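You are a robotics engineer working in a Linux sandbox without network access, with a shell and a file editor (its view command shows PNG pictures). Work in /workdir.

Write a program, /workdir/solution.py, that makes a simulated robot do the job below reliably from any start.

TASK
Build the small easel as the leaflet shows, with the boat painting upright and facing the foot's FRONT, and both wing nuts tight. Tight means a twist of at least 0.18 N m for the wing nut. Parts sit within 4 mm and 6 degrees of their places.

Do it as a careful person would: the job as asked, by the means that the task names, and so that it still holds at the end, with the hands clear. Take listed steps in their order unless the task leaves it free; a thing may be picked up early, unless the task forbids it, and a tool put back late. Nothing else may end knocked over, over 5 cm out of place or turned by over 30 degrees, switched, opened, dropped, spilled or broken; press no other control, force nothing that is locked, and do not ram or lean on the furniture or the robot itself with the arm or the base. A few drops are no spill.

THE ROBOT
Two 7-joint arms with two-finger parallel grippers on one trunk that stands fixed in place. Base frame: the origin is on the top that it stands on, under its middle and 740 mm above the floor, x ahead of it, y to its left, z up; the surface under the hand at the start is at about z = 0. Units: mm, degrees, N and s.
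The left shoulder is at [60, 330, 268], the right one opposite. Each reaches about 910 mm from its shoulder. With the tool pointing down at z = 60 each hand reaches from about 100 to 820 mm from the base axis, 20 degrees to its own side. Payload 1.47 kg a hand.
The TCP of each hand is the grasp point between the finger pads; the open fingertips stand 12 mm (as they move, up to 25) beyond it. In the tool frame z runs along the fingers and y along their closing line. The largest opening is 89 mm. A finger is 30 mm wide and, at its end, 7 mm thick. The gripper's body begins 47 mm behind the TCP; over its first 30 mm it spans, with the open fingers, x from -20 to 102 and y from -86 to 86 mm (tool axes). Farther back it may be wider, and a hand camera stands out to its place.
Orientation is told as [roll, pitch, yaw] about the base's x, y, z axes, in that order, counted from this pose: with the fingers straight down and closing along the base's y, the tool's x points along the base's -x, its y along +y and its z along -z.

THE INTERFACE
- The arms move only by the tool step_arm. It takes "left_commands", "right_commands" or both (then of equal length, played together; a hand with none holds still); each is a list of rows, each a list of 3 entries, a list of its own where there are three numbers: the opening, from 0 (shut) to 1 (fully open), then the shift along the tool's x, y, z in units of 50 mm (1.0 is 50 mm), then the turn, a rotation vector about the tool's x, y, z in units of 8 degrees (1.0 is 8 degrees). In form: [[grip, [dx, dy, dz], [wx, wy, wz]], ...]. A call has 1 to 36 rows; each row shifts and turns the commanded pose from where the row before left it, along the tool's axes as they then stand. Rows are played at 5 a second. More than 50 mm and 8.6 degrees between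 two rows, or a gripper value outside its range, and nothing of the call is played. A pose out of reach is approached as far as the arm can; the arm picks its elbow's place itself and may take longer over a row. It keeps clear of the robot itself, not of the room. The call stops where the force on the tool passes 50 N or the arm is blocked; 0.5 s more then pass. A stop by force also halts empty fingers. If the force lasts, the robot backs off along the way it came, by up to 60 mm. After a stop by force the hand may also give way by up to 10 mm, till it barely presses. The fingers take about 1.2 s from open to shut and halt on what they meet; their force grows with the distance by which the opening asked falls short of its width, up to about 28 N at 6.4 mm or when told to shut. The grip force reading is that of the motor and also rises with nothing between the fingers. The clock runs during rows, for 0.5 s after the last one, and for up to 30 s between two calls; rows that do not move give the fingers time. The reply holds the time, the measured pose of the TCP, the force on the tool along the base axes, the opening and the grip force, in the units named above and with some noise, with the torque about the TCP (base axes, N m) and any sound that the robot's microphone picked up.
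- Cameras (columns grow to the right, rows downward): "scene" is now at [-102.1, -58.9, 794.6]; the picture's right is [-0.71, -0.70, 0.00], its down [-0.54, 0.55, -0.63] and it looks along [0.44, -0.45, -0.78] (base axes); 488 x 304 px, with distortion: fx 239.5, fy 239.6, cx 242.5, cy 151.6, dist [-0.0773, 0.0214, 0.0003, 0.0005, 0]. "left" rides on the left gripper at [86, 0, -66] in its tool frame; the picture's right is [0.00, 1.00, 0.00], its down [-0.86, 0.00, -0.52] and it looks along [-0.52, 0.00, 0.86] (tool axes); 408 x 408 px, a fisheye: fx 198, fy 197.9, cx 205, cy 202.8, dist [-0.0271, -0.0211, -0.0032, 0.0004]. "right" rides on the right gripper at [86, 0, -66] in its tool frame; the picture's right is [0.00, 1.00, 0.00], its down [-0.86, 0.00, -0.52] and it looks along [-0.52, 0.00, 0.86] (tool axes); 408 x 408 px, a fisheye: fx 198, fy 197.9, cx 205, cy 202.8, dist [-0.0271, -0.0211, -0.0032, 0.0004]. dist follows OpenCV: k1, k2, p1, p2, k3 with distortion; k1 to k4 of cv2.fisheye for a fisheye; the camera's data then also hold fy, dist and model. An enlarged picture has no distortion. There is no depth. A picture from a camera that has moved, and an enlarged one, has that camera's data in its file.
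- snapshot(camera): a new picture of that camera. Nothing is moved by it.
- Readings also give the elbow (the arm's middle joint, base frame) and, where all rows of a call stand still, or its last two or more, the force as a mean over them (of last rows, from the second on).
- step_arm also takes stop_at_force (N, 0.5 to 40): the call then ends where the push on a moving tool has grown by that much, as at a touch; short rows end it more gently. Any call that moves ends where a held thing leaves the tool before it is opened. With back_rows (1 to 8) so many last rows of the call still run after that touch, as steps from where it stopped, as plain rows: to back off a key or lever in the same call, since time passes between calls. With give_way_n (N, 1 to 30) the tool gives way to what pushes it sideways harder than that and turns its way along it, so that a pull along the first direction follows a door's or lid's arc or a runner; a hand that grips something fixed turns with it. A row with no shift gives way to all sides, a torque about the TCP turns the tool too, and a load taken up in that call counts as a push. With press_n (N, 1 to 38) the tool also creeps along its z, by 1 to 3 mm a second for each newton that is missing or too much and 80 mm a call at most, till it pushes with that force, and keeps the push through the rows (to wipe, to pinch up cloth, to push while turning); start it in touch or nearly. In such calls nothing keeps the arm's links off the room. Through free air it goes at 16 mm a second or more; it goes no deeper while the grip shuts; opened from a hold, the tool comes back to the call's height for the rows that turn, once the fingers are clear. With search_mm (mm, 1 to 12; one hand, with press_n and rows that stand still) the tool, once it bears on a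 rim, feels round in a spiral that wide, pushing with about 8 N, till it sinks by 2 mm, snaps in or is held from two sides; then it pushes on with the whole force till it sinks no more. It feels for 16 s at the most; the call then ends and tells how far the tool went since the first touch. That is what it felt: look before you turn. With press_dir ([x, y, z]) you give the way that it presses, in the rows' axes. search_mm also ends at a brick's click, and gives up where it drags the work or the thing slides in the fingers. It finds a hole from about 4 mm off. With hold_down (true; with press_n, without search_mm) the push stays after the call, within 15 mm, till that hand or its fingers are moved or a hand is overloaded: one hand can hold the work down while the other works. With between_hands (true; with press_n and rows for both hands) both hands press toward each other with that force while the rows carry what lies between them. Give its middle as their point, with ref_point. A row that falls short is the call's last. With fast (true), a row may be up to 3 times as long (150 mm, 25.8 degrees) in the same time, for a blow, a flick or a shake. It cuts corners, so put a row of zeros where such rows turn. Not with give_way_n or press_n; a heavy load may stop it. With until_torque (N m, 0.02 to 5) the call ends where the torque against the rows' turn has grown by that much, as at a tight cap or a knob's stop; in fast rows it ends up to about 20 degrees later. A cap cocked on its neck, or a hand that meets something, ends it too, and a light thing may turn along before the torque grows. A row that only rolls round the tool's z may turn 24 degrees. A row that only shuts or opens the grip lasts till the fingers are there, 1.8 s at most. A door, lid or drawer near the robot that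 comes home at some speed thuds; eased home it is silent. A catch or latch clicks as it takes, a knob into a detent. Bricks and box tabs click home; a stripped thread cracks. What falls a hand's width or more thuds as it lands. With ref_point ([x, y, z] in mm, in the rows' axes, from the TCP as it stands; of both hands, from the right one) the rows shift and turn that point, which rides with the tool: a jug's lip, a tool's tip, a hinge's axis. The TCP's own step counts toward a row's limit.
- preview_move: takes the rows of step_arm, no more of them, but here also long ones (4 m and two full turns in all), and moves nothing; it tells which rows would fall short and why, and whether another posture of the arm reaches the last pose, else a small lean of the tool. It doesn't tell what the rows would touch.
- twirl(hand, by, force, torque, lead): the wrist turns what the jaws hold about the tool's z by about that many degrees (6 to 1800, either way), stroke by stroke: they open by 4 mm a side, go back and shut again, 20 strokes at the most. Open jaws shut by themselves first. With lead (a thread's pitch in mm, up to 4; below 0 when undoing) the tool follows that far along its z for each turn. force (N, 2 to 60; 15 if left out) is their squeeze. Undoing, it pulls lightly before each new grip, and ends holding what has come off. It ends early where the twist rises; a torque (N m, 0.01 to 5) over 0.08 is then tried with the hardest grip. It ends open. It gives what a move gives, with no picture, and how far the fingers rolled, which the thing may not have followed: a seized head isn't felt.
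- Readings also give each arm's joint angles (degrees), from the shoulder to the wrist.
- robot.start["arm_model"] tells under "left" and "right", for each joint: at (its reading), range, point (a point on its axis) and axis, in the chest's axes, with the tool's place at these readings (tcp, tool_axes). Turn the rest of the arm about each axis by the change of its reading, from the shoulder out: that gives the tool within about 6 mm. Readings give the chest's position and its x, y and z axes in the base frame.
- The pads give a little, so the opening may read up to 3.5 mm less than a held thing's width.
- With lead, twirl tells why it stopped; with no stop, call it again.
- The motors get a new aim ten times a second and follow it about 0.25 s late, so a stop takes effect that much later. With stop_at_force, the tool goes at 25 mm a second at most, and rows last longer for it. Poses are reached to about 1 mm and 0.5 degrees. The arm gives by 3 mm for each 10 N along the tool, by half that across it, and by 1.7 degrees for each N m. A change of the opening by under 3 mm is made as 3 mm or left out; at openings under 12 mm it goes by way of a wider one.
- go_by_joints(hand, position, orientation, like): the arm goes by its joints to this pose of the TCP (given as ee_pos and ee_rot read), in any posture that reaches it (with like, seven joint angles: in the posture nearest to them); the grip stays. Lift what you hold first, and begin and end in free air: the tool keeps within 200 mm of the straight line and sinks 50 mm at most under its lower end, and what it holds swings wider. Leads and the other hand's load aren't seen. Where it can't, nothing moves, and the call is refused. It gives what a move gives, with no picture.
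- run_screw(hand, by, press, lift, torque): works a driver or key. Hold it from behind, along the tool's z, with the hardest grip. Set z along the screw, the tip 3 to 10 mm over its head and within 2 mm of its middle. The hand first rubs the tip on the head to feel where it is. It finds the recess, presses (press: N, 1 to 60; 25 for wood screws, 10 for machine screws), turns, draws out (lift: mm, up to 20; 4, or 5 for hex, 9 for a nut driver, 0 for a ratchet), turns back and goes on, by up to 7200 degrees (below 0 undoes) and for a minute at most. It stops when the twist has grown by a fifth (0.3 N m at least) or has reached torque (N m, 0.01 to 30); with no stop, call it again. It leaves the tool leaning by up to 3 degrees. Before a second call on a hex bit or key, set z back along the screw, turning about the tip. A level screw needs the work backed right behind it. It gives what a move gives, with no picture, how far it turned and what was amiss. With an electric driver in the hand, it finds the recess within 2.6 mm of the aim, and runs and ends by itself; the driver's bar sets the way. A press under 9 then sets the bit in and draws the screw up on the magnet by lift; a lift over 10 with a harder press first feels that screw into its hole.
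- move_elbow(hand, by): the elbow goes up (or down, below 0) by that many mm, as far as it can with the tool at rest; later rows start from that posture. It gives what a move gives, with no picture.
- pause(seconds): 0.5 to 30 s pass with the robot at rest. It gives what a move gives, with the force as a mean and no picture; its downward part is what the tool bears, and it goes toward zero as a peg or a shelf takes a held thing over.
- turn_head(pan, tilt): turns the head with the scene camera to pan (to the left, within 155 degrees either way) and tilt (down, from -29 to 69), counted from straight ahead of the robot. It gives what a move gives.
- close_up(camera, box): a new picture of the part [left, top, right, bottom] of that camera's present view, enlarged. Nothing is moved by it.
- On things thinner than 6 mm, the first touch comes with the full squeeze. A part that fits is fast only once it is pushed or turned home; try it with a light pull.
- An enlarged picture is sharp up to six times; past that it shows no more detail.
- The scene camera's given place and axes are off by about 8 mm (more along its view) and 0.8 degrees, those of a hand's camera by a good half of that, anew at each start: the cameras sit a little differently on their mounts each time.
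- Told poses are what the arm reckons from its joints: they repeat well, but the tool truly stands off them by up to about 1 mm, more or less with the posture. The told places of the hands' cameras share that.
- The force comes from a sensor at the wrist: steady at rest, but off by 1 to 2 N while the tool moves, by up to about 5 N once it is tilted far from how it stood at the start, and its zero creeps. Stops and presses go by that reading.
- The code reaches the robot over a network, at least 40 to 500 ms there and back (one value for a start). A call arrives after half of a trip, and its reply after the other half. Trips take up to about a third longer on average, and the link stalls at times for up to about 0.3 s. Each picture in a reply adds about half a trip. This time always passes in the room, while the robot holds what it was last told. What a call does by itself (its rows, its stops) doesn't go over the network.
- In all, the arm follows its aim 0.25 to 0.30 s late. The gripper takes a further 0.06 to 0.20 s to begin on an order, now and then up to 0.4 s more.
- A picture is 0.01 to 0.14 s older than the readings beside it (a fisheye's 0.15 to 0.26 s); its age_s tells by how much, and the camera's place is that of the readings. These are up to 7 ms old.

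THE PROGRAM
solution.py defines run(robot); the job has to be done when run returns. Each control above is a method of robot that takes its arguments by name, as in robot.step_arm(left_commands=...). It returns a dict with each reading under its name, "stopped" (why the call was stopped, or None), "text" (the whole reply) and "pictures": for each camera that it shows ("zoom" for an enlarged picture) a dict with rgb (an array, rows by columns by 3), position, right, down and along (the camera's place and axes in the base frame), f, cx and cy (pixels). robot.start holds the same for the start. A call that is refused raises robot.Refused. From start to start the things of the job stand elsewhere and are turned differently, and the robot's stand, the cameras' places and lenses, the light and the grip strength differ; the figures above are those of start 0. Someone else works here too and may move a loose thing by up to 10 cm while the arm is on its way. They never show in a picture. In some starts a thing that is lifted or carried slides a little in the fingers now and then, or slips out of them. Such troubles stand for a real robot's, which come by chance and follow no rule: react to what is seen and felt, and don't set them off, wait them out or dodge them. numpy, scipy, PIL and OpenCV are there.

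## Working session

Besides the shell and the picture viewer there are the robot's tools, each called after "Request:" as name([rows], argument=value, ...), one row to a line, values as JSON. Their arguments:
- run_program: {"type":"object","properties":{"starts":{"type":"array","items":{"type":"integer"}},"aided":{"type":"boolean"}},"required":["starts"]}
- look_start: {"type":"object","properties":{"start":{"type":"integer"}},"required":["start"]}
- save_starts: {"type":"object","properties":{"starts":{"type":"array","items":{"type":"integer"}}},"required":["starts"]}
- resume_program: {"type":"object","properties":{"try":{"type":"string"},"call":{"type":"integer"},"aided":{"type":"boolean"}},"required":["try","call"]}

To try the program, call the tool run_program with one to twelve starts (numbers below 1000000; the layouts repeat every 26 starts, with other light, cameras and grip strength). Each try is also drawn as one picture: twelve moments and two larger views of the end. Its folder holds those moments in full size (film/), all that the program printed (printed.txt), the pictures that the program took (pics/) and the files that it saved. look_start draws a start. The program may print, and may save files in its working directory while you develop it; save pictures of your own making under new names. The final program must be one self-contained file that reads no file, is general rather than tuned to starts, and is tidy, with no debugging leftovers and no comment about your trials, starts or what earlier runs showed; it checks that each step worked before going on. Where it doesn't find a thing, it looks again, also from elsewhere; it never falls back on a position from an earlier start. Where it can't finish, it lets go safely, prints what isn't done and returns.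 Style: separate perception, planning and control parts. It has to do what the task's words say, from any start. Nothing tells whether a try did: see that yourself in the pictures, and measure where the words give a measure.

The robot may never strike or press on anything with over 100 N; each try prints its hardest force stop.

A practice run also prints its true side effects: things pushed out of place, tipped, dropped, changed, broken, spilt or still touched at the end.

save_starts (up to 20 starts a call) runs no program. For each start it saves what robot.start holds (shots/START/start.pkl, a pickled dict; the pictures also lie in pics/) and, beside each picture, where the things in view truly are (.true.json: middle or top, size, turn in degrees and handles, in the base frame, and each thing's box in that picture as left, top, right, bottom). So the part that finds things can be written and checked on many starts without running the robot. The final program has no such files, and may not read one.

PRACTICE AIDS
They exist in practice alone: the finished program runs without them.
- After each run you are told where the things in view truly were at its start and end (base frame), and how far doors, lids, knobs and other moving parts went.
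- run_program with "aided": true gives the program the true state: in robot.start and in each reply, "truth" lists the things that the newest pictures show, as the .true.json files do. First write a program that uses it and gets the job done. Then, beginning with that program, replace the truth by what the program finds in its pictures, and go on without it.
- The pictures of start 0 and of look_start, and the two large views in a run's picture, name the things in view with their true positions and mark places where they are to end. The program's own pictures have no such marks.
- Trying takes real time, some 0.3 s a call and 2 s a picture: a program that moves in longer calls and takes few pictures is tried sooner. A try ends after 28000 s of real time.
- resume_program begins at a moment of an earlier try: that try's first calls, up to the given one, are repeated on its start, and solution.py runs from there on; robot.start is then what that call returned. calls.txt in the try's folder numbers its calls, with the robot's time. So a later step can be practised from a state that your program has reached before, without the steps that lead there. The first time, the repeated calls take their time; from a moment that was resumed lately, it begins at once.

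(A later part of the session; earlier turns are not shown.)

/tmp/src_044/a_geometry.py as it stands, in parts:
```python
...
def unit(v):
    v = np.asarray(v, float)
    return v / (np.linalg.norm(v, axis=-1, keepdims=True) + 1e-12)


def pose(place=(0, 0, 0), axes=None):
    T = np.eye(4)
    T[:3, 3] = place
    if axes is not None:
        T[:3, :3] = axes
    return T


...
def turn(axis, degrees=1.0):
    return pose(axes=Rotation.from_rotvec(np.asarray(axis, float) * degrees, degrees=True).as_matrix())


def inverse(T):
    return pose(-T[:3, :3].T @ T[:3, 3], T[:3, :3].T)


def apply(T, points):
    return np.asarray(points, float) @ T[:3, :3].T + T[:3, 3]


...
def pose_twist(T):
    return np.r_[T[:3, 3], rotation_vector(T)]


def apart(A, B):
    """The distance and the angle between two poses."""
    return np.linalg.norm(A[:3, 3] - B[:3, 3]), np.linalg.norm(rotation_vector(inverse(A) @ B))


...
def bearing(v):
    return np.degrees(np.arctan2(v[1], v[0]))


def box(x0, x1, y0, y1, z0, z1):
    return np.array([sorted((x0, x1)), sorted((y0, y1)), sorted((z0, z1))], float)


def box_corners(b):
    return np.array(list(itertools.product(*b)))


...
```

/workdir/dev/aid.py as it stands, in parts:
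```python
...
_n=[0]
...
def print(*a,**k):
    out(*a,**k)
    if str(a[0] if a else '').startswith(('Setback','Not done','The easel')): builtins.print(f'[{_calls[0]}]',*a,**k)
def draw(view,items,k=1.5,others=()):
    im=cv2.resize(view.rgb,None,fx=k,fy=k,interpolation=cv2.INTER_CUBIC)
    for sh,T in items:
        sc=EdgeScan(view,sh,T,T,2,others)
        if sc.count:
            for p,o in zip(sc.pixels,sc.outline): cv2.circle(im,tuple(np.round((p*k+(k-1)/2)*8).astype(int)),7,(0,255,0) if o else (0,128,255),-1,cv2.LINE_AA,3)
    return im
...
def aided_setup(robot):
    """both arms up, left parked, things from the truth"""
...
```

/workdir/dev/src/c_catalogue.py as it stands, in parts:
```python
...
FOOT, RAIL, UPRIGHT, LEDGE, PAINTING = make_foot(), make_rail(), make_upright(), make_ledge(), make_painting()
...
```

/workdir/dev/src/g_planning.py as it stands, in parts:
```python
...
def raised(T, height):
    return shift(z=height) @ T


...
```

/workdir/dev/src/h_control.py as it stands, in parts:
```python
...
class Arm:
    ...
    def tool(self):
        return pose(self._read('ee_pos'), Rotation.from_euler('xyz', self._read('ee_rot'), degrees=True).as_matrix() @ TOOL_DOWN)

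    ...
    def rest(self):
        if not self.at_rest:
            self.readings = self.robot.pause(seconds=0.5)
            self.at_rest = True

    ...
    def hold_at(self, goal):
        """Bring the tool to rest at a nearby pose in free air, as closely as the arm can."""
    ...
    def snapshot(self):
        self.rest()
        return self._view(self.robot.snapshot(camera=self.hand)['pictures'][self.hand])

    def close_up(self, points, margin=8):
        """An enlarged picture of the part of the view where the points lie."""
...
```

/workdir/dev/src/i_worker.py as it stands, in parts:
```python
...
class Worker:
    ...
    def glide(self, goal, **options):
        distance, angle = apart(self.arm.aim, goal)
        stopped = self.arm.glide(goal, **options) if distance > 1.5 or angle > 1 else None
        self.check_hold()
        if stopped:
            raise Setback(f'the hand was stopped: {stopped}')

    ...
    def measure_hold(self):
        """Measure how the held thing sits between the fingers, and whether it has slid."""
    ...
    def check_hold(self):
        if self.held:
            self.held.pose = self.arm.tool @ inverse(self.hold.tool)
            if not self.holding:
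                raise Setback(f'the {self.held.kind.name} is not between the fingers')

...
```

```bash
cd /workdir/runs; grep -n "" 046_start136/log.txt | sed -n '/plan upright/,/SETBACK/p' | head -60; echo; grep -n "" 046_start141/log.txt | awk '/plan upright/{c++} c==2' | head -50
```

```text
38:[236] plan upright 1 2.27 42 [ -14.   40.    0.   94.   73.   31. -105.] [-10.   5.   0. 131.  73.  34.  71.]
39:[243] sight#19 upright sup 0.97 n 310 [ 0.47  1.08 -0.03 -0.    0.    0.04]
40:[249] sight#20 upright sup 0.97 n 148 [-0.63 -0.23 -0.    0.   -0.   -0.01]
41:[251] closed 20.0 [ 0.2 -0.9  0.5] [ 0.86  0.14  0.4  -0.01 -0.19  0.11]
42:[262] socket#21 foot sup 0.95 n 485 [ 0.06 -0.21  0.06  0.04 -0.04  0.02]
43:    [(1.0, 0.809, [-0.0, 0.2, 0.0]), (1.0, 0.805, [-0.1, 0.3, -0.1]), (1.0, 0.84, [-1.1, 0.5, 0.4])]
44:[264] hold#22 upright sup 1.00 n 126 [-0.01  0.17  0.18  0.06  0.01  0.01]
45:[268] down [ 0.69  0.91 20.79  0.19 -0.2   0.1 ] [0.6 0.2 0.5] [-0.05  0.03  0.  ] True
46:[273] down [-0.63 -0.83 22.1  -0.01  0.08 -0.02] [ 0.  -0.2  0.7] [-0.01 -0.01  0.01] True
47:[278] down [ 1.24  0.56 21.84  0.09 -0.06 -0.36] [ 0.6 -0.7  0.6] [0.   0.   0.07] True
48:[283] down [-0.36  2.03 21.84  0.09 -0.06  0.14] [ 0.6 -0.5  0.6] [-0.02 -0.04  0.04] True
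49:[288] down [ 1.02 -1.72 21.94  0.09 -0.06  0.14] [ 0.4 -0.5  0.8] [ 0.01 -0.01  0.05] True
50:[293] down [ 0.84  3.3  21.24  0.09  0.01 -0.39] [ 0.5 -0.5  0.5] [ 0.03 -0.01  0.06] True
51:[298] down [-1.83 -0.48 21.64  0.09  0.01  0.11] [ 0.5 -0.6  0.7] [0.01 0.01 0.07] True
52:[303] down [ 2.16 -0.79 21.3  -0.01  0.01  0.11] [ 0.5 -0.5  0.2] [0.03 0.03 0.08] True
53:[308] down [-0.21  4.17 21.1  -0.01  0.01 -0.39] [ 0.3 -0.6  1.2] [-0.01  0.03  0.07] True
54:resync 1.1 0.11
55:[315] down [-0.91 -3.52 20.84  0.09  0.01 -0.19] [ 0.3 -0.5  0.3] [-0.02  0.    0.05] True
56:[320] down [ 1.6   2.23 20.44  0.09  0.08  0.28] [ 0.2 -0.5  0. ] [0.03 0.02 0.06] True
57:[325] down [-3.27  1.91 19.84  0.09  0.08 -0.22] [ 0.2 -0.4  0.2] [ 0.   -0.01  0.04] True
58:[330] down [ 0.95 -3.56 19.24  0.09  0.08 -0.22] [ 0.4 -0.4  0.5] [ 0.01 -0.01  0.05] True
59:[335] down [-0.7   4.61 18.5  -0.01  0.15  0.25] [ 0.8 -0.8  0.1] [0.04 0.1  0.12] True
60:[340] down [-2.98 -3.09 17.8  -0.01  0.15 -0.25] [ 0.5 -0.6 -0.4] [0.05 0.03 0.09] True
61:[345] down [ 2.39 -0.95 17.3  -0.01  0.15 -0.25] [ 0.6 -0.3  0.5] [0.   0.07 0.08] True
62:Setback: the upright does not go down into its place.
63:[346] SETBACK the upright does not go down into its place None [ 594.3 -359.1  150. ] 20.0
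67:[393] plan upright 1 2.7 42 [ -13.   41.    0.   93.   72.   31. -104.] [-10.   5.   0. 131.  73.  33.  71.]
68:[399] sight#23 upright sup 0.98 n 310 [-0.16  0.74  0.02  0.01 -0.01  0.02]
69:[405] sight#24 upright sup 0.97 n 149 [-0.28 -0.05  0.    0.   -0.    0.19]
70:[407] closed 20.0 [ 0.6 -0.5  0.5] [ 0.65  0.28  0.66 -0.25 -0.01  0.05]
71:[418] socket#25 foot sup 0.99 n 492 [-0.48 -0.19  0.35  0.12 -0.04 -0.  ]
72:    [(0.99, 0.843, [0.0, 0.5, -0.1]), (0.98, 0.861, [-0.0, 0.8, -0.3]), (0.98, 0.869, [-0.4, 0.9, -0.2])]
73:[420] hold#26 upright sup 0.99 n 123 [ 0.03  0.35  0.52  0.05 -0.09 -0.01]
74:[424] down [-0.35  0.74 -0.61  0.19 -0.12  0.22] [ 0.9 -0.5  0.6] [-0.01  0.01  0.04] True
75:    [(0.77, 0.568, [0.1, 0.2, 0.0]), (0.77, 0.517, [-0.1, -1.1, 1.6]), (0.79, 0.631, [-1.5, -0.1, 1.0])]
76:[425] hold#27 upright sup 0.77 n 96 [ 0.09 -0.04  0.24 -0.01  0.05  0.02]
77:[430] sight#28 upright sup 0.90 n 312 [-0.31  0.    0.09 -0.1  -0.03  0.09]
78:[430] confirm True 0.35 0.14
79:[430] plan upright 4 6.54 42 [ -13.   26.    0.  113.   58.   36. -106.] [  5. -20.   0. 151.  93.  26.  66.]
80:[437] sight#29 upright sup 0.93 n 318 [-0.43  0.7   0.23  0.01 -0.01  0.11]
81:[443] sight#30 upright sup 0.99 n 103 [-0.68 -0.65 -0.05 -0.01  0.   -0.1 ]
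82:[445] closed 20.0 [ 0.4 -0.3  0.2] [ 1.68 -0.58  0.06  0.01 -0.1  -0.02]
83:[458] socket#31 foot sup 0.95 n 670 [ 0.06 -0.   -0.4  -0.05 -0.09  0.06]
84:    [(0.97, 0.778, [0.3, 0.5, 0.4]), (0.96, 0.752, [-0.0, 2.3, -0.5]), (0.96, 0.762, [-0.7, 2.5, -0.3])]
85:[460] hold#32 upright sup 0.97 n 145 [ 0.34  0.22  0.51 -0.13  0.35 -0.01]
86:[464] down [ 0.74  0.19 20.69  0.05 -0.16  0.01] [0.5 0.1 0.1] [-0.02  0.04  0.04] True
87:resync 1.28 0.27
88:[471] down [-0.43  0.28  0.68  0.25 -0.04  0.07] [ 1.4 -0.3  0.1] [-0.04 -0.11  0.01] True
89:    [(0.77, 0.657, [0.4, 0.4, 0.4]), (0.76, 0.681, [-0.0, 0.1, 0.8]), (0.8, 0.606, [-2.5, -3.6, 3.3])]
90:[472] hold#33 upright sup 0.77 n 120 [0.37 0.13 0.43 0.15 0.45 0.01]
91:[477] sight#34 upright sup 0.86 n 259 [-0.66 -0.01 -0.01 -0.07 -0.01  0.06]
92:[477] confirm True 0.66 0.09
93:[477] plan ledge 0.0 1.03 76 [ 71.  15.   0. 125.  -0.  40.  71.] [ 4. 10.  0. 94.  0. 75. 56.]
94:[484] sight#35 ledge sup 0.87 n 817 [ 0.26 -0.21 -0.08  0.   -0.04 -0.02]
95:[490] sight#36 ledge sup 0.89 n 340 [-0.19 -0.12  0.09  0.02 -0.    0.1 ]
96:[492] closed 54.0 [ 0.3 -0.2  0.1] [ 1.07  0.58  0.34  0.06 -0.07  0.01]
97:[505] socket#37 upright sup 1.00 n 54 [-0.97  0.4   0.77  0.02  0.    0.05]
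98:[505] socket#38 upright sup 0.99 n 273 [-0.14  0.34  0.16 -0.03  0.04 -0.09]
99:    [(0.66, 0.447, [0.1, 0.0, 0.1]), (0.82, 0.596, [0.1, 2.8, 1.7]), (0.82, 0.595, [0.1, 2.8, 1.7])]
100:[507] SLID#39 ledge sup 0.82 n 416 [ 0.06 -0.12  2.76  0.02  1.74  0.07]

39:[236] plan upright 1 3.17 42 [ -28.   37.    0.   97.   62.   50. -117.] [ -19.   12.    0.  129.  -98.  -33. -120.]
40:[243] sight#20 upright sup 0.97 n 309 [ 0.64  0.39 -0.02 -0.    0.    0.02]
41:[249] sight#21 upright sup 0.98 n 153 [ 0.46  0.17 -0.02 -0.01  0.01  0.01]
42:[251] closed 20.0 [-0.7  0.2 -0.2] [ 0.24 -0.18 -0.43  0.07  0.01 -0.07]
43:REFUSED [-22.  14.   0. 112. -61.  -6. -98.] [ -18.    7.    0.  119. -118.  -37.  -94.]
44:[266] socket#22 foot sup 0.96 n 441 [ 0.24  0.14 -0.34 -0.06 -0.11  0.05]
45:    [(1.0, 0.799, [-0.7, -1.0, -0.6]), (1.0, 0.786, [-0.1, -1.8, -0.4]), (1.0, 0.824, [-1.6, -1.5, 0.1])]
46:[268] hold#23 upright sup 1.00 n 124 [-0.72  0.06 -1.04 -0.06 -0.56 -0.01]
47:[272] down [ 0.85 -0.13 20.97  0.06 -0.15 -0.1 ] [-0.9  0.2 -0.3] [ 0.04 -0.15 -0.06] True
48:[277] down [ 0.35 -0.31 21.07  0.06 -0.23  0.33] [-0.7  0.  -0.7] [ 0.06 -0.22 -0.05] True
49:[282] down [ 1.28  0.78 20.97  0.06 -0.15 -0.1 ] [-0.7  0.3 -0.3] [ 0.08 -0.16 -0.05] True
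50:[287] down [-0.03  1.7  20.72 -0.04 -0.15 -0.1 ] [-0.5  0.3 -0.3] [ 0.03 -0.14 -0.05] True
51:[292] down [ 0.58 -2.57 21.12 -0.04  0.06  0.41] [-0.5 -0.2 -0.7] [ 0.05 -0.18 -0.03] True
52:resync 1.1 0.26
53:[299] down [ 1.48  3.74 20.56  0.26 -0.3  -0.64] [-0.5  0.1 -0.6] [ 0.09 -0.14 -0.03] True
54:[304] down [-1.56  0.07 20.61  0.16 -0.3  -0.04] [-0.5 -0.3 -0.5] [ 0.03 -0.12 -0.03] True
55:[309] down [ 1.37 -0.84 20.41  0.16 -0.23 -0.07] [-0.8  0.  -0.3] [ 0.07 -0.1  -0.03] True
56:[314] down [-0.56  4.27 19.97  0.06 -0.3  -0.54] [-0.8 -0.2 -0.5] [ 0.06 -0.09 -0.02] True
57:[319] down [-0.71 -3.08 19.67  0.06 -0.3  -0.14] [-0.6 -0.4 -1. ] [ 0.08 -0.12  0.01] True
58:[324] down [ 2.4   2.73 19.31  0.16 -0.3  -0.14] [-0.6 -0.3 -1.2] [ 0.08 -0.13  0.  ] True
59:[329] down [-1.85  1.46 18.67  0.06 -0.3  -0.64] [-0.6  0.  -1.2] [ 0.08 -0.15 -0.02] True
60:[334] down [ 0.27 -3.41 18.    0.36 -0.01 -0.06] [-0.4 -0.1 -1.2] [ 0.08 -0.13 -0.01] True
61:[339] down [ 0.38  6.31 17.6   0.36 -0.01 -0.06] [-0.7  0.  -1.2] [ 0.06 -0.15 -0.03] True
62:[344] down [-2.28 -2.21 16.8   0.36 -0.01 -0.56] [-0.6 -0.3 -0.7] [ 0.07 -0.11 -0.02] True
63:resync 0.59 0.67
64:[351] down [ 3.17 -1.02 15.28 -0.14  0.13  0.28] [-0.5 -0.2 -1.1] [ 0.06 -0.13 -0.02] True
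65:Setback: the upright does not go down into its place.
66:[352] SETBACK the upright does not go down into its place None [ 565.6 -300.1  148.8] 20.0
67:REFUSED [ -18.   11.   -1.  126. -106.  -33. -111.] [ -21.   -6.   -0.  142.  -62.  -12. -114.]
68:REFUSED [ -21.   -6.   -0.  142.  -62.  -12. -114.] [ -23.  -24.    0.  159.  -19.    9. -118.]
69:[366] put [-0.22  2.32  0.26  0.15  0.    0.15] [-1.8  0.5  3.6]
70:[371] sight#24 upright sup 0.98 n 293 [-1.31 -1.67 -0.04 -0.01  0.    0.14]
71:final back rail 6 0.89 761 [-0.2  0.   0.5  0.1  0.   0.1] False
72:final upright 6 0.83 1379 [-0.1 -0.1  0.6  0.  -0.  -0.1] False
```

```bash
cd /workdir/dev; cat build.py ed.py; ls; cd ../runs; python -c "
import cv2,numpy as np
a=cv2.imread('046_start136/n021_socket.jpg'); b=cv2.imread('046_start136/n022_hold.jpg')
c=cv2.imread('046_start141/n022_socket.jpg'); d=cv2.imread('046_start141/n023_hold.jpg')
print(a.shape,b.shape,c.shape,d.shape)
r1=np.hstack([a,b]); r2=np.hstack([c,d])
cv2.imwrite('/tmp/m.png',np.vstack([r1,r2]))"
```

```text
import sys,glob,re
# build.py [extra files...]: dev build;  build.py final: without DEV lines
final=sys.argv[1:]==['final']
s=''.join(open(f).read() for f in sorted(glob.glob('/workdir/dev/src/*.py')))
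if final: s=''.join(l for l in s.splitlines(True) if not l.rstrip().endswith('# DEV'))
else:
    s+=open('/workdir/dev/aid.py').read()
    if '@' in sys.argv:
        import pickle,base64
        i=sys.argv.index('@'); run,call=sys.argv[i+1],int(sys.argv[i+2]); del sys.argv[i:]
        f=open(glob.glob(f'/workdir/runs/{run}_*/ck.pkl')[0],'rb'); best=None
        while f.peek(1):
            c,d=pickle.load(f)
            if c<=call: best=(c,d)
        print('checkpoint',best[0]); s+='RESUME=%r\n'%base64.b64encode(pickle.dumps((call,best[1]))).decode()
    for f in sys.argv[1:]: s+='\n'+open('/workdir/dev/'+f).read()
open('/workdir/solution.py','w').write(s); compile(s,'s','exec'); print(len(s.splitlines()),'lines')
def sub(f,a,b,n=1):
    f='/workdir/dev/'+f; s=open(f).read(); assert a in s,(f,a); open(f,'w').write(s.replace(a,b,n))
def cut(f,a,b,new):
    f='/workdir/dev/'+f; s=open(f).read(); i=s.index(a); j=s.index(b,i) if b else len(s); open(f,'w').write(s[:i]+new+s[j:])
A,B,C,D,E,F,G,H,I,J='src/a_geometry.py src/b_shapes.py src/c_catalogue.py src/d_vision.py src/e_search.py src/f_kinematics.py src/g_planning.py src/h_control.py src/i_worker.py src/j_job.py'.split()
aid.py
base.py
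build.py
d2.py
d3.py
d4.py
dims.py
ed.py
kin0.py
lay.png
layouts.py
lib.py
lib0.py
m.png
m2.png
models0.py
mont.py
o.png
o2.py
ortho.py
pre.py
rec.out
rep.py
src
t.py
t2.py
tb.py
tgap.py
tk.py
tl.py
tl2.py
tplan.out
tplan.py
tr.py
ts.py
util.py
x1.py
x2.py
x3.py
x4.py
x5.py
x6.py
x7.py
x8.py
(612, 1224, 3) (612, 612, 3) (612, 1224, 3) (612, 612, 3)
```

View /tmp/m.png

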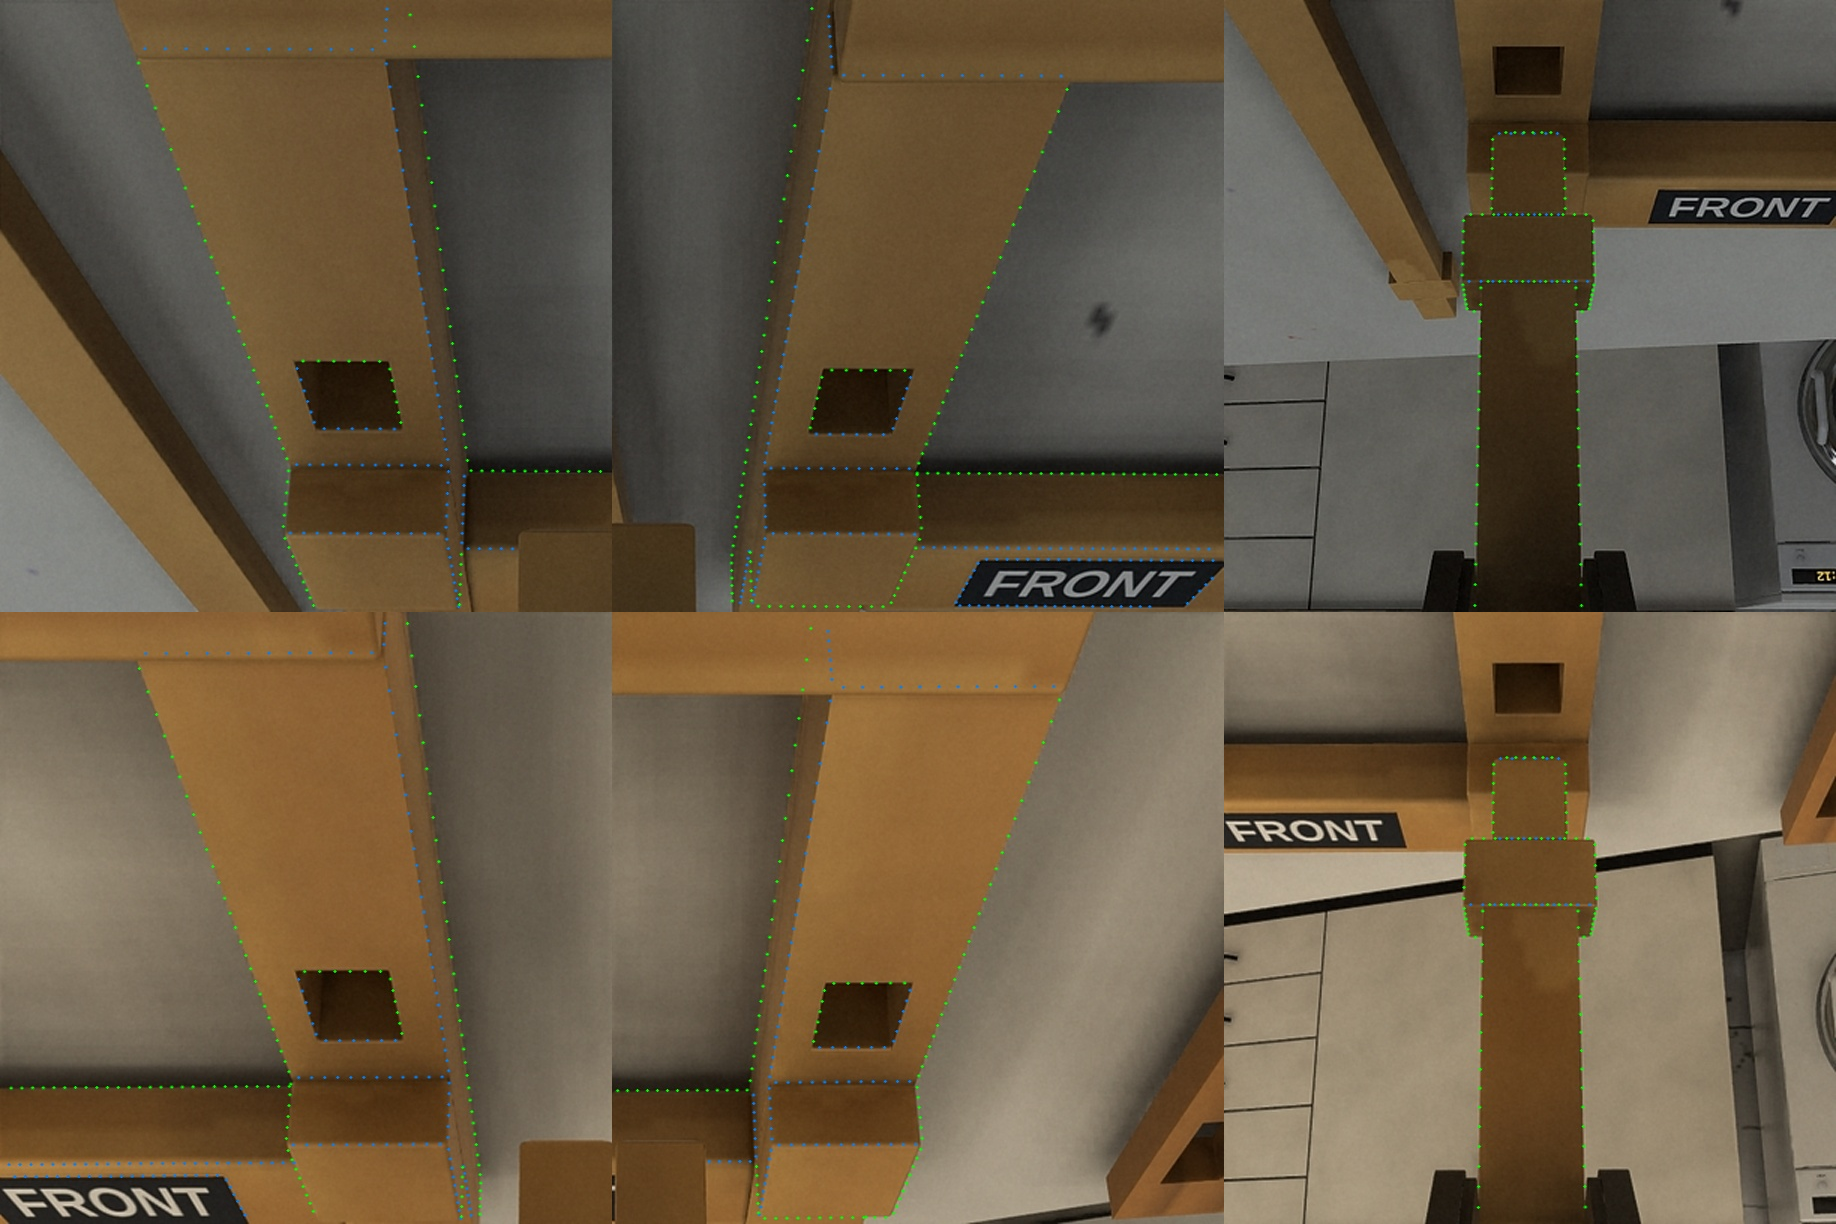

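```bash
cd /workdir/dev; cat > td.py <<'E'
import glob,re,sys,numpy as np
kind=sys.argv[1]
for d in sorted(glob.glob('/workdir/runs/04[3-9]_*')+glob.glob('/workdir/runs/0[5-9]*_*')):
    if len(sys.argv)>2 and d.split('/')[-1]<sys.argv[2]: continue
    try: L=open(d+'/log.txt').read().splitlines()
    except: continue
    cur=None; seq=[]
    def flush():
        if cur==kind and seq: print(d.split('/')[-1],len(seq),' '.join('(%.1f %.1f z%.1f r%.1f)'%(s[0],s[1],s[2],s[5]) for s in seq[:5]))
    for l in L:
        m=re.match(r'\[\d+\] plan ([a-z ]+) ',l)
        if m: flush(); cur=m.group(1); seq=[]
        m=re.match(r'\[\d+\] down \[(.*?)\]',l)
        if m: seq.append(list(map(float,m.group(1).split())))
    flush()
E
python td.py upright; for k in "back rail" ledge painting "canvas clamp" "head rail" "wing nut" "dipper cup"; do echo "== $k"; python td.py "$k" | awk '{printf "%s ",$2}'; echo; done
```

```text
043_start40 1 (-0.1 -0.1 z-0.4 r-0.0)
043_start40 1 (-0.3 -0.5 z0.1 r-0.1)
044_start40 1 (-0.4 0.1 z0.1 r0.1)
044_start40 1 (0.2 0.1 z-0.1 r0.0)
044_start41 1 (-0.4 0.7 z0.1 r-0.1)
044_start41 1 (0.6 0.8 z-0.0 r-0.2)
045_start130 1 (0.8 -0.1 z0.3 r-0.1)
045_start130 1 (0.2 0.5 z-0.1 r-0.1)
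045_start131 1 (0.6 0.5 z-0.6 r-0.1)
045_start131 1 (0.7 0.1 z-0.4 r-0.2)
045_start132 1 (0.0 -0.0 z-0.2 r0.1)
045_start132 1 (0.3 0.0 z0.3 r0.1)
045_start133 1 (0.8 -0.9 z-0.4 r-0.0)
045_start133 1 (0.1 0.0 z-0.4 r-0.1)
045_start134 1 (0.2 0.9 z0.3 r-0.1)
045_start134 1 (1.0 0.8 z0.0 r-0.3)
045_start135 1 (0.2 -0.2 z0.5 r0.1)
045_start135 1 (-0.1 0.8 z-1.1 r-0.1)
046_start136 16 (0.7 0.9 z20.8 r0.1) (-0.6 -0.8 z22.1 r-0.0) (1.2 0.6 z21.8 r-0.4) (-0.4 2.0 z21.8 r0.1) (1.0 -1.7 z21.9 r0.1)
046_start136 1 (-0.3 0.7 z-0.6 r0.2)
046_start136 2 (0.7 0.2 z20.7 r0.0) (-0.4 0.3 z0.7 r0.1)
046_start137 1 (0.2 0.5 z0.2 r0.2)
046_start137 1 (0.3 0.5 z-0.3 r-0.1)
046_start138 1 (0.2 0.1 z0.0 r-0.2)
046_start138 1 (-0.4 0.0 z0.2 r0.1)
046_start139 1 (0.3 1.2 z-0.2 r0.1)
046_start139 1 (0.4 1.4 z-0.2 r0.2)
046_start140 1 (0.7 0.5 z0.4 r-0.2)
046_start140 1 (0.3 0.1 z-0.4 r-0.0)
046_start141 1 (-0.0 1.2 z-0.7 r0.2)
046_start141 16 (0.8 -0.1 z21.0 r-0.1) (0.3 -0.3 z21.1 r0.3) (1.3 0.8 z21.0 r-0.1) (-0.0 1.7 z20.7 r-0.1) (0.6 -2.6 z21.1 r0.4)
046_start141 1 (-0.1 1.9 z-0.4 r0.0)
046_start161 1 (-0.0 0.8 z0.3 r-0.3)
046_start161 1 (-0.3 0.6 z-0.4 r0.1)
== back rail
1 1 1 1 1 1 9 4 3 1 1 1 1 4 1 1 
== ledge
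1 1 1 1 1 1 1 1 1 1 1 1 1 1 1 1 
== painting
1 1 1 1 1 1 1 1 1 1 1 1 1 1 1 
== canvas clamp
1 1 1 1 1 1 1 1 1 1 1 1 1 1 1 
== head rail
1 1 1 1 1 1 1 1 1 1 1 1 1 1 1 
== wing nut
1 1 1 1 1 1 1 1 1 1 1 1 1 1 1 1 1 1 1 1 1 1 1 1 1 1 1 1 1 
== dipper cup
1 1 1 1 1 1 1 1 1 1 1 1 1 1 1 1 1 1 1 1 1 1 1 1 1 1 
```

```bash
cd /workdir/dev; cat x8.py | head -40; sed -n 260,285p ../runs/046_start141/calls.txt; grep -A12 "plan back rail" ../runs/045_start134/log.txt ../runs/045_start135/log.txt| cut -c1-170; python td.py "back rail"
```

```text
def run(robot):
    import pickle
    b=Builder(robot); arm=b.arm; L=b.idle; tr={}; out=dict(inner=[],outer=[],close=[])
    def add(r):
        for t in r.get('truth',[]): tr[(t['name'],round(t['centre'][0]/10),round(t['centre'][1]/10))]=t
    def keep(v): return (v.picture,v.blockers[0][1])
    L.glide(raised(L.tool,60)); L.swing(PARKED); arm.glide(raised(arm.tool,40))
    b.planner.expect_unknown(275)
    for name,r,slant,bs in(('inner',450,-12,(-30,0,35,65)),('outer',620,0,(58,33,8,-17,-42))):
        for a in bs:
            target=(arm.chain.shoulder+apply(turn(Z,a),r*X))*[1,1,0]
            ok=b.visit(target,500 if name=='inner' else 450,[slant],bearings=180+a+np.array([0,-20,20]))
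            if ok: out[name].append(keep(arm.snapshot())); add(arm.readings)
            else: print('no',name,a)
    things=things_of(tr.values()); print(len(things))
    for t in sorted(things,key=lambda t:bearing(t.middle-arm.chain.shoulder)):
        if t.kind is HOLDER: continue
        if not b.visit(t.middle*[1,1,0],460,(-20,0,15)): print('no',t.kind.name); continue
        vs=b.pictures(apply(t.pose,t.kind.shape.corners)+0,wide=True) if t.kind is not LEAFLET else b.pictures()
        out['close'].append((KINDS.index(t.kind),t.pose,[keep(v) for v in vs]))
    b.planner.expect_unknown(0); b.scene+=things; b.calibrate()
    out['mount']=arm.mount; out['things']=[(KINDS.index(t.kind),t.pose) for t in things]; out['truth']=list(tr.values())
    pickle.dump(out,open('survey.pkl','wb'))
260 422.3 s pause
261 422.6 s close_up
262 424.5 s step_arm
263 425.8 s pause
264 426.1 s close_up
265 427.7 s step_arm
266 429.1 s pause
267 429.4 s close_up
268 430.8 s step_arm
269 432.1 s pause
270 433.6 s step_arm
271 434.9 s pause
272 435.9 s step_arm
273 436.9 s step_arm
274 438.2 s pause
275 439.7 s step_arm
276 441.0 s pause
277 442.0 s step_arm
278 443.0 s step_arm
279 444.2 s pause
280 445.7 s step_arm
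281 447.0 s pause
282 448.1 s step_arm
283 449.1 s step_arm
284 450.4 s pause
285 451.8 s step_arm
../runs/045_start134/log.txt:[166] plan back rail 1.0 2.72 38 [ 60. -32.   0. 172.   0.  40.  17.] [  5.  26.   0. 108.   0.  47.  34.]
../runs/045_start134/log.txt-[174] sight#7 back rail sup 1.00 n 211 [-0.47 -1.37 -0.17  0.01 -0.02 -0.08]
../runs/045_start134/log.txt-[180] sight#8 back rail sup 1.00 n 119 [-0.56 -0.26 -0.07 -0.01  0.01  0.01]
../runs/045_start134/log.txt-[182] closed 15.8 [-0.1 -0.7  0.2] [ 0.54 -0.01 -0.04 -0.12 -0.11 -0.14]
../runs/045_start134/log.txt-[196] socket#9 foot sup 0.99 n 462 [ 0.11 -0.19  0.31  0.01 -0.05 -0.04]
../runs/045_start134/log.txt-    [(0.98, 0.668, [-0.0, 0.1, -0.0]), (0.85, 0.557, [0.8, -2.5, -5.8]), (0.91, 0.697, [8.3, -1.0, -2.5])]
../runs/045_start134/log.txt-[198] hold#10 back rail sup 0.98 n 55 [-0.05  0.45  0.06  0.05 -0.03  0.11]
../runs/045_start134/log.txt-[202] down [ 0.38  0.63 11.76  0.15  0.13  0.06] [ 0.2 -0.7  0.5] [ 0.08 -0.03  0.01] True
../runs/045_start134/log.txt-[207] down [ 0.04  0.3  11.03  0.15  0.03  0.06] [ 0.1 -0.8 -0.3] [0.1  0.01 0.01] True
../runs/045_start134/log.txt-[212] down [ 0.16  0.59  7.06  0.25  0.13 -0.34] [ 0.2 -0.1 -0.1] [ 0.05 -0.04  0.03] True
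../runs/045_start134/log.txt-[217] down [-0.23 -0.31  2.79  0.15 -0.07 -0.04] [ 0.1 -0.5 -0.2] [0.05 0.01 0.  ] True
../runs/045_start134/log.txt-    [(1.0, 0.652, [0.4, 0.3, -0.3]), (0.95, 0.7, [0.1, -1.8, -2.9]), (0.98, 0.751, [3.4, -0.5, -0.6])]
../runs/045_start134/log.txt-[218] SLID#11 back rail sup 0.95 n 48 [ 0.14 -0.41 -1.78 -0.04 -2.94 -0.11]
--
../runs/045_start135/log.txt:[138] plan back rail 0.0 0.12 38 [ 39.  20.   0. 116.  -0.  44. -10.] [  3.  31.   0.  99.  -0.  50. -10.]
../runs/045_start135/log.txt-[144] sight#4 back rail sup 0.98 n 201 [-0.97  1.75 -0.24  0.01 -0.01  0.15]
../runs/045_start135/log.txt-[150] sight#5 back rail sup 1.00 n 102 [-0.15  0.4  -0.12 -0.03  0.03 -0.02]
../runs/045_start135/log.txt-[152] closed 16.0 [-0.1 -0.4  0.7] [ 0.37  1.24 -0.42  0.   -0.19  0.16]
../runs/045_start135/log.txt-[164] socket#6 foot sup 1.00 n 395 [-0.05  0.52  0.14 -0.02  0.02  0.11]
../runs/045_start135/log.txt-    [(0.93, 0.744, [0.4, 0.1, -0.1]), (0.94, 0.742, [0.3, -0.7, -2.4]), (0.94, 0.773, [0.7, -0.1, -1.0])]
../runs/045_start135/log.txt-[166] hold#7 back rail sup 0.93 n 48 [ 0.4  -0.51  0.1  -0.05 -0.1  -0.1 ]
../runs/045_start135/log.txt-[170] down [-0.11  0.32 12.36 -0.15 -0.   -0.07] [ 0.4 -0.3  0.6] [0.05 0.07 0.01] True
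../runs/045_start135/log.txt-[175] down [-0.42  0.3  12.16 -0.15 -0.    0.43] [ 0.1 -0.5  0.6] [ 0.07 -0.01  0.  ] True
../runs/045_start135/log.txt-[180] down [-0.11 -0.09  0.16 -0.15 -0.   -0.07] [-0.1 -0.3  0.9] [0.07 0.   0.02] True
../runs/045_start135/log.txt-    [(0.96, 0.837, [0.1, 0.2, -0.1]), (0.96, 0.893, [0.2, -0.2, -1.3]), (0.94, 0.864, [0.3, -0.0, -1.1])]
../runs/045_start135/log.txt-[181] SLID#8 back rail sup 0.96 n 50 [ 0.24 -0.02 -0.19 -0.   -1.28  0.03]
../runs/045_start135/log.txt-[186] sight#9 back rail sup 0.94 n 193 [-0.1  -0.11  0.12 -0.01  0.03 -0.33]
043_start40 1 (-0.5 0.1 z0.1 r0.0)
044_start40 1 (0.7 0.3 z0.2 r-0.1)
044_start41 1 (-0.2 -0.3 z1.5 r0.1)
045_start130 1 (-0.0 0.2 z-0.1 r-0.1)
045_start131 1 (0.5 -0.3 z-0.5 r-0.0)
045_start132 1 (-0.2 -0.5 z-0.1 r-0.1)
045_start133 9 (0.6 0.4 z11.9 r0.2) (0.4 -0.9 z12.6 r0.2) (0.5 0.2 z12.1 r-0.3) (-0.1 -1.2 z12.7 r0.2) (0.8 -0.2 z11.8 r0.2)
045_start134 4 (0.4 0.6 z11.8 r0.1) (0.0 0.3 z11.0 r0.1) (0.2 0.6 z7.1 r-0.3) (-0.2 -0.3 z2.8 r-0.0)
045_start135 3 (-0.1 0.3 z12.4 r-0.1) (-0.4 0.3 z12.2 r0.4) (-0.1 -0.1 z0.2 r-0.1)
046_start136 1 (0.0 -0.4 z1.3 r-0.1)
046_start137 1 (-0.1 -0.6 z-0.5 r-0.1)
046_start138 1 (0.6 0.3 z1.8 r-0.1)
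046_start139 1 (0.6 0.6 z0.0 r-0.1)
046_start140 4 (0.6 0.8 z10.3 r-0.1) (0.6 0.1 z4.9 r0.3) (0.3 1.6 z5.4 r-0.3) (-0.4 -1.0 z-0.7 r-0.2)
046_start141 1 (0.1 0.1 z0.1 r-0.2)
046_start161 1 (-0.5 -0.1 z-0.0 r-0.1)
```

```bash
cd /workdir/dev; cat > x9.py <<'E'
def run(robot):
    b=aided_setup(robot); arm=b.arm; robot=arm.robot
    arm.grip=0.0
    foot=b.scene.foot
    cands=[foot.pose@P@tw for P in UPRIGHT.places for tw in UPRIGHT.twins]
    target=min(cands,key=lambda T:sum(apart(T,b.held.pose)))
    def tell(tag):
        arm.rest()
        v=arm.close_up(apply(target,box_corners(box(-20,20,-20,20,10,50))))
        b.check_hold()
        tr=arm.readings['truth']
        f=[t for t in tr if t['name']=='easel foot'][0]
        u=min([t for t in tr if t['name']=='easel upright'],key=lambda t:np.linalg.norm(t['centre']-b.held.middle))
        print(tag,'believed',pose_twist(inverse(target)@b.held.pose),'true-believed middle',(u['centre']-b.held.middle)@target[:3,:3],'tilt',u['tilt'],'foot',(f['centre']-foot.middle)@target[:3,:3],round(f['yaw']-bearing(foot.pose[:3,0]),2),arm.force,arm.torque)
        _n[0]+=1; cv2.imwrite(f'p{_n[0]:02d}.jpg',draw(v,[(UPRIGHT.shape,b.held.pose),(FOOT.shape,foot.pose)])[:,:,::-1])
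    print([t for t in robot.snapshot(camera='right')['truth'] if 'upright' in t['name']][:1])
    tell('start')
    kind=UPRIGHT; across = unit(arm.tool[:3, 1] * [1, 1, 0]); height=26
    b.glide(raised(target, kind.travel + 22) @ b.hold.tool)
    for k in range(6):
        ahead, aside = np.sqrt(k) * np.array([np.cos(2.4 * k), np.sin(2.4 * k)]) * kind.play
        tried = pose(ahead * np.cross(across, Z) + aside * across) @ target @ turn(Z, 0.3 * ((k + 1) % 3 - 1))
        seat = tried @ b.hold.tool
        arm.hold_at(raised(seat, height)); tell('over')
        print(arm.glide(raised(seat, -4), step=5, stop_at_force=6))
        tell('down')
        left = arm.tool[2, 3] - seat[2, 3]
        if left<4: break
        height=left+4
        b.glide(raised(arm.aim, 4))
E
python build.py x9.py @ 046_start141 268
```

```text
Traceback (most recent call last):
  File "/workdir/dev/build.py", line 11, in <module>
    f=open(glob.glob(f'/workdir/runs/{run}_*/ck.pkl')[0],'rb'); best=None
           ~~~~~~~~~~~~~~~~~~~~~~~~~~~~~~~~~~~~~~~~~~^^^
IndexError: list index out of range
```

Request:
resume_program(try="046_start141", call=267, aided=true)

```text
start 141: the program crashed; ended at 430 s after 0 calls; force stops 0; side effects: ez post0 is still touched; picture: runs/047_start141/film.png
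truly, at the start (base frame, mm): easel foot middle [617.0, -346.0, 22.0], turned 121.0 degrees; notched back rail middle [284.0, -128.0, 13.0], turned 118.0 degrees; easel upright middle [676.0, -510.0, 7.0], turned 135.0 degrees; dipper cup middle [174.0, -156.0, 16.0], turned 54.0 degrees; easel upright middle [785.0, -509.0, 7.0], turned 136.0 degrees; dipper cup middle [181.0, -391.0, 16.0], turned 154.0 degrees; easel ledge middle [762.0, -663.0, 11.0], turned -135.0 degrees; small boat painting middle [389.0, -380.0, 68.0], turned 135.0 degrees; canvas clamp middle [511.0, -209.0, 11.0], turned -144.0 degrees; head rail middle [457.0, -148.0, 6.0], turned -146.0 degrees; wing nut middle [422.0, -100.0, 11.0], turned -120.0 degrees; wing nut middle [388.0, -30.0, 11.0], turned -96.0 degrees; canvas holder middle [389.0, -380.0, 15.0], turned 135.0 degrees; leaflet middle [367.0, -670.0, 133.0], turned 142.0 degrees
truly, at the end (base frame, mm): easel foot middle [617.0, -346.0, 22.0], turned 121.0 degrees; notched back rail middle [570.0, -375.0, 17.0], turned 121.0 degrees; easel upright middle [586.0, -284.0, 171.0], turned -59.0 degrees; dipper cup middle [174.0, -156.0, 16.0], turned 54.0 degrees; easel upright middle [658.0, -404.0, 125.0], turned -59.0 degrees; dipper cup middle [181.0, -391.0, 16.0], turned 154.0 degrees; easel ledge middle [526.0, -500.0, 11.0], turned 100.0 degrees; small boat painting middle [389.0, -380.0, 68.0], turned 135.0 degrees; canvas clamp middle [511.0, -209.0, 11.0], turned -144.0 degrees; head rail middle [457.0, -148.0, 6.0], turned -146.0 degrees; wing nut middle [422.0, -100.0, 11.0], turned -120.0 degrees; wing nut middle [388.0, -30.0, 11.0], turned -96.0 degrees; canvas holder middle [389.0, -380.0, 15.0], turned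 135.0 degrees; leaflet middle [367.0, -670.0, 133.0], turned 142.0 degrees
Traceback (most recent call last):
  File "solution.py", line 2386, in run
    builder = Builder(robot)
  File "solution.py", line 2128, in __init__
    super().__init__(robot)
    ~~~~~~~~~~~~~~~~^^^^^^^
  File "solution.py", line 1979, in __init__
    super().__init__(robot)
    ~~~~~~~~~~~~~~~~^^^^^^^
  File "solution.py", line 1753, in __init__
    self.arm, self.idle = Arm(robot, 'right'), Arm(robot, 'left')
                          ~~~^^^^^^^^^^^^^^^^
  File "solution.py", line 1619, in __init__
    self.lens = View(robot.start['pictures'][hand])
                     ~~~~~~~~~~~~~~~~~~~~~~~^^^^^^
KeyError: 'right'
```

```bash
cd /workdir/dev; sed -i 's#/workdir/runs/{run}_\*/ck.pkl#/workdir/runs/{run}*/ck.pkl#' build.py; python build.py x9.py @ 046_start141 268
```

```text
checkpoint 268
2518 lines
```

Request:
resume_program(try="046_start141", call=267, aided=true)

```text
start 141: the program ran to its end; ended at 438 s after 8 calls; force stops 0; side effects: ez post0 is still touched; picture: runs/048_start141/film.png
truly, at the start (base frame, mm): easel foot middle [617.0, -346.0, 22.0], turned 121.0 degrees; notched back rail middle [284.0, -128.0, 13.0], turned 118.0 degrees; easel upright middle [676.0, -510.0, 7.0], turned 135.0 degrees; dipper cup middle [174.0, -156.0, 16.0], turned 54.0 degrees; easel upright middle [785.0, -509.0, 7.0], turned 136.0 degrees; dipper cup middle [181.0, -391.0, 16.0], turned 154.0 degrees; easel ledge middle [762.0, -663.0, 11.0], turned -135.0 degrees; small boat painting middle [389.0, -380.0, 68.0], turned 135.0 degrees; canvas clamp middle [511.0, -209.0, 11.0], turned -144.0 degrees; head rail middle [457.0, -148.0, 6.0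], turned -146.0 degrees; wing nut middle [422.0, -100.0, 11.0], turned -120.0 degrees; wing nut middle [388.0, -30.0, 11.0], turned -96.0 degrees; canvas holder middle [389.0, -380.0, 15.0], turned 135.0 degrees; leaflet middle [367.0, -670.0, 133.0], turned 142.0 degrees
truly, at the end (base frame, mm): easel foot middle [617.0, -347.0, 22.0], turned 121.0 degrees; notched back rail middle [570.0, -375.0, 17.0], turned 121.0 degrees; easel upright middle [586.0, -284.0, 125.0], turned -59.0 degrees; dipper cup middle [174.0, -156.0, 16.0], turned 54.0 degrees; easel upright middle [658.0, -404.0, 125.0], turned -59.0 degrees; dipper cup middle [181.0, -391.0, 16.0], turned 154.0 degrees; easel ledge middle [526.0, -500.0, 11.0], turned 100.0 degrees; small boat painting middle [389.0, -380.0, 68.0], turned 135.0 degrees; canvas clamp middle [511.0, -209.0, 11.0], turned -144.0 degrees; head rail middle [457.0, -148.0, 6.0], turned -146.0 degrees; wing nut middle [422.0, -100.0, 11.0], turned -120.0 degrees; wing nut middle [388.0, -30.0, 11.0], turned -96.0 degrees; canvas holder middle [389.0, -380.0, 15.0], turned 135.0 degrees; leaflet middle [367.0, -670.0, 133.0], turned 142.0 degrees
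```

```bash
cd /workdir/runs/048_start141; cat log.txt; ls
```

```text
[{'name': 'easel upright', 'centre': [586.0, -284.0, 171.0], 'size': [28.0, 14.0, 238.0], 'yaw': -59.0, 'tilt': 0, 'foot_top_z': [52.0, 290.0]}]
start believed [-0.05  0.81 44.67  0.2   0.16 -0.03] true-believed middle [-0.18 -0.25  1.69] tilt 0 foot [-1.02 -0.36 -0.24] 0.1 [-0.7  0.4 -1.2] [ 0.02 -0.14 -0.07]
over believed [ 0.49 -0.54 25.8  -0.2  -0.12 -0.01] true-believed middle [-0.17  0.23  2.56] tilt 0 foot [-1.02 -0.36 -0.24] 0.1 [-0.8  0.4 -1.2] [ 0.01 -0.15 -0.06]
None
down believed [ 0.3   0.26 -1.82  0.   -0.12  0.09] true-believed middle [-0.02 -0.2   2.17] tilt 0 foot [-0.16 -0.87 -0.25] 0.1 [-1.2 -0.1  3.3] [ 0.1  -0.1  -0.04]
calls.txt
film
film.png
log.txt
p01.jpg
p02.jpg
p03.jpg
pics
printed.txt
solution.py
```

```bash
cd /workdir/dev; python - <<'E'
s=open('x9.py').read()
s=s.replace("    tell('start')\n","    tell('start'); b.glide(raised(arm.aim,4)); b.measure_hold(); tell('measured')\n")
s=s.replace("        b.glide(raised(arm.aim, 4))\n","        b.glide(raised(arm.aim, 4)); b.measure_hold()\n")
s=s.replace("    b.glide(raised(target, kind.travel + 22) @ b.hold.tool)\n","")
s=s.replace("(u['centre']-b.held.middle)@target[:3,:3],","(u['centre']-b.held.middle)@target[:3,:3],u['size'],u['foot_top_z'],")
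open('x9.py','w').write(s)
E
python build.py x9.py @ 046_start141 299; sed -n 294,300p ../runs/046_start141/calls.txt
```

```text
checkpoint 299
2517 lines
294 462.6 s pause
295 463.6 s step_arm
296 464.9 s pause
297 466.3 s step_arm
298 467.6 s pause
299 468.7 s step_arm
300 469.7 s step_arm
```

Request:
resume_program(try="046_start141", call=298, aided=true)

```text
start 141: the program ran to its end; ended at 487 s after 16 calls; force stops 0; side effects: ez post0 is still touched; picture: runs/049_start141/film.png
truly, at the start (base frame, mm): easel foot middle [617.0, -346.0, 22.0], turned 121.0 degrees; notched back rail middle [284.0, -128.0, 13.0], turned 118.0 degrees; easel upright middle [676.0, -510.0, 7.0], turned 135.0 degrees; dipper cup middle [174.0, -156.0, 16.0], turned 54.0 degrees; easel upright middle [785.0, -509.0, 7.0], turned 136.0 degrees; dipper cup middle [181.0, -391.0, 16.0], turned 154.0 degrees; easel ledge middle [762.0, -663.0, 11.0], turned -135.0 degrees; small boat painting middle [389.0, -380.0, 68.0], turned 135.0 degrees; canvas clamp middle [511.0, -209.0, 11.0], turned -144.0 degrees; head rail middle [457.0, -148.0, 6.0], turned -146.0 degrees; wing nut middle [422.0, -100.0, 11.0], turned -120.0 degrees; wing nut middle [388.0, -30.0, 11.0], turned -96.0 degrees; canvas holder middle [389.0, -380.0, 15.0], turned 135.0 degrees; leaflet middle [367.0, -670.0, 133.0], turned 142.0 degrees
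truly, at the end (base frame, mm): easel foot middle [616.0, -348.0, 22.0], turned 121.0 degrees; notched back rail middle [569.0, -376.0, 17.0], turned 121.0 degrees; easel upright middle [585.0, -285.0, 126.0], turned -59.0 degrees; dipper cup middle [174.0, -156.0, 16.0], turned 54.0 degrees; easel upright middle [657.0, -405.0, 125.0], turned -59.0 degrees; dipper cup middle [181.0, -391.0, 16.0], turned 154.0 degrees; easel ledge middle [526.0, -500.0, 11.0], turned 100.0 degrees; small boat painting middle [389.0, -380.0, 68.0], turned 135.0 degrees; canvas clamp middle [511.0, -209.0, 11.0], turned -144.0 degrees; head rail middle [457.0, -148.0, 6.0], turned -146.0 degrees; wing nut middle [422.0, -100.0, 11.0], turned -120.0 degrees; wing nut middle [388.0, -30.0, 11.0], turned -96.0 degrees; canvas holder middle [389.0, -380.0, 15.0], turned 135.0 degrees; leaflet middle [367.0, -670.0, 133.0], turned 142.0 degrees
```

```bash
cd /workdir/runs/049_start141; cat log.txt; python -c "
import cv2,numpy as np,glob
fs=sorted(glob.glob('*.jpg'))[:6]; print(fs)
ims=[cv2.imread(f) for f in fs]
while len(ims)<6: ims.append(ims[0]*0)
cv2.imwrite('/tmp/m.png',np.vstack([np.hstack(ims[:3]),np.hstack(ims[3:])]))"
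```

```text
[{'name': 'easel upright', 'centre': [588.0, -283.0, 125.0], 'size': [28.0, 14.0, 238.0], 'yaw': -60.0, 'tilt': 2, 'foot_top_z': [6.0, 244.0]}]
start believed [ 0.8   3.78 -0.5   0.26 -0.13 -0.77] true-believed middle [-0.32 -0.95  0.86] [28.0, 14.0, 238.0] [6.0, 244.0] tilt 2 foot [-0.16 -0.87 -0.25] -0.9 [-0.4  0.  -0.7] [ 0.1  -0.18 -0.02]
    [(0.77, 0.599, [0.5, 0.4, 0.4]), (0.8, 0.588, [-0.1, -1.5, 3.3]), (0.79, 0.616, [-1.3, -1.3, 4.0])]
[304] hold#2 upright sup 0.77 n 95 [ 0.48  0.06  0.44 -0.08  0.41 -0.  ]
    truth-fit [ 0.76  0.27 -1.83]
measured believed [ 0.59  2.54  2.53 -0.25 -0.05 -0.77] true-believed middle [-0.28 -0.75  1.83] [28.0, 14.0, 238.0] [9.0, 248.0] tilt 2 foot [ 0.7  -1.38  1.75] -0.9 [-0.7 -0.2 -2.8] [ 0.06 -0.12 -0.02]
resync 1.53 0.6
resync 1.59 0.13
over believed [ 1.44  0.11 26.11  0.16 -0.47  0.21] true-believed middle [-0.05 -1.05  1.25] [28.0, 14.0, 238.0] [33.0, 271.0] tilt 1 foot [-0.3  -3.07 19.76] 0.1 [-0.9 -0.2 -4.3] [ 0.26  0.06 -0.03]
stopped in row 7 (right hand): the force on the tool changed by as much as was asked; the commanded pose now lies on the row's line, as far along as the tool got
down believed [ 1.89  0.9  -0.1   0.56 -0.75  0.12] true-believed middle [ 0.02 -1.05  1.48] [28.0, 14.0, 238.0] [7.0, 245.0] tilt 1 foot [ 0.19 -2.24 -0.24] 0.1 [-0.7  1.1 -0.4] [ 0.25 -0.19 -0.01]
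['n002_hold.jpg', 'p01.jpg', 'p03.jpg', 'p04.jpg', 'p05.jpg']
```

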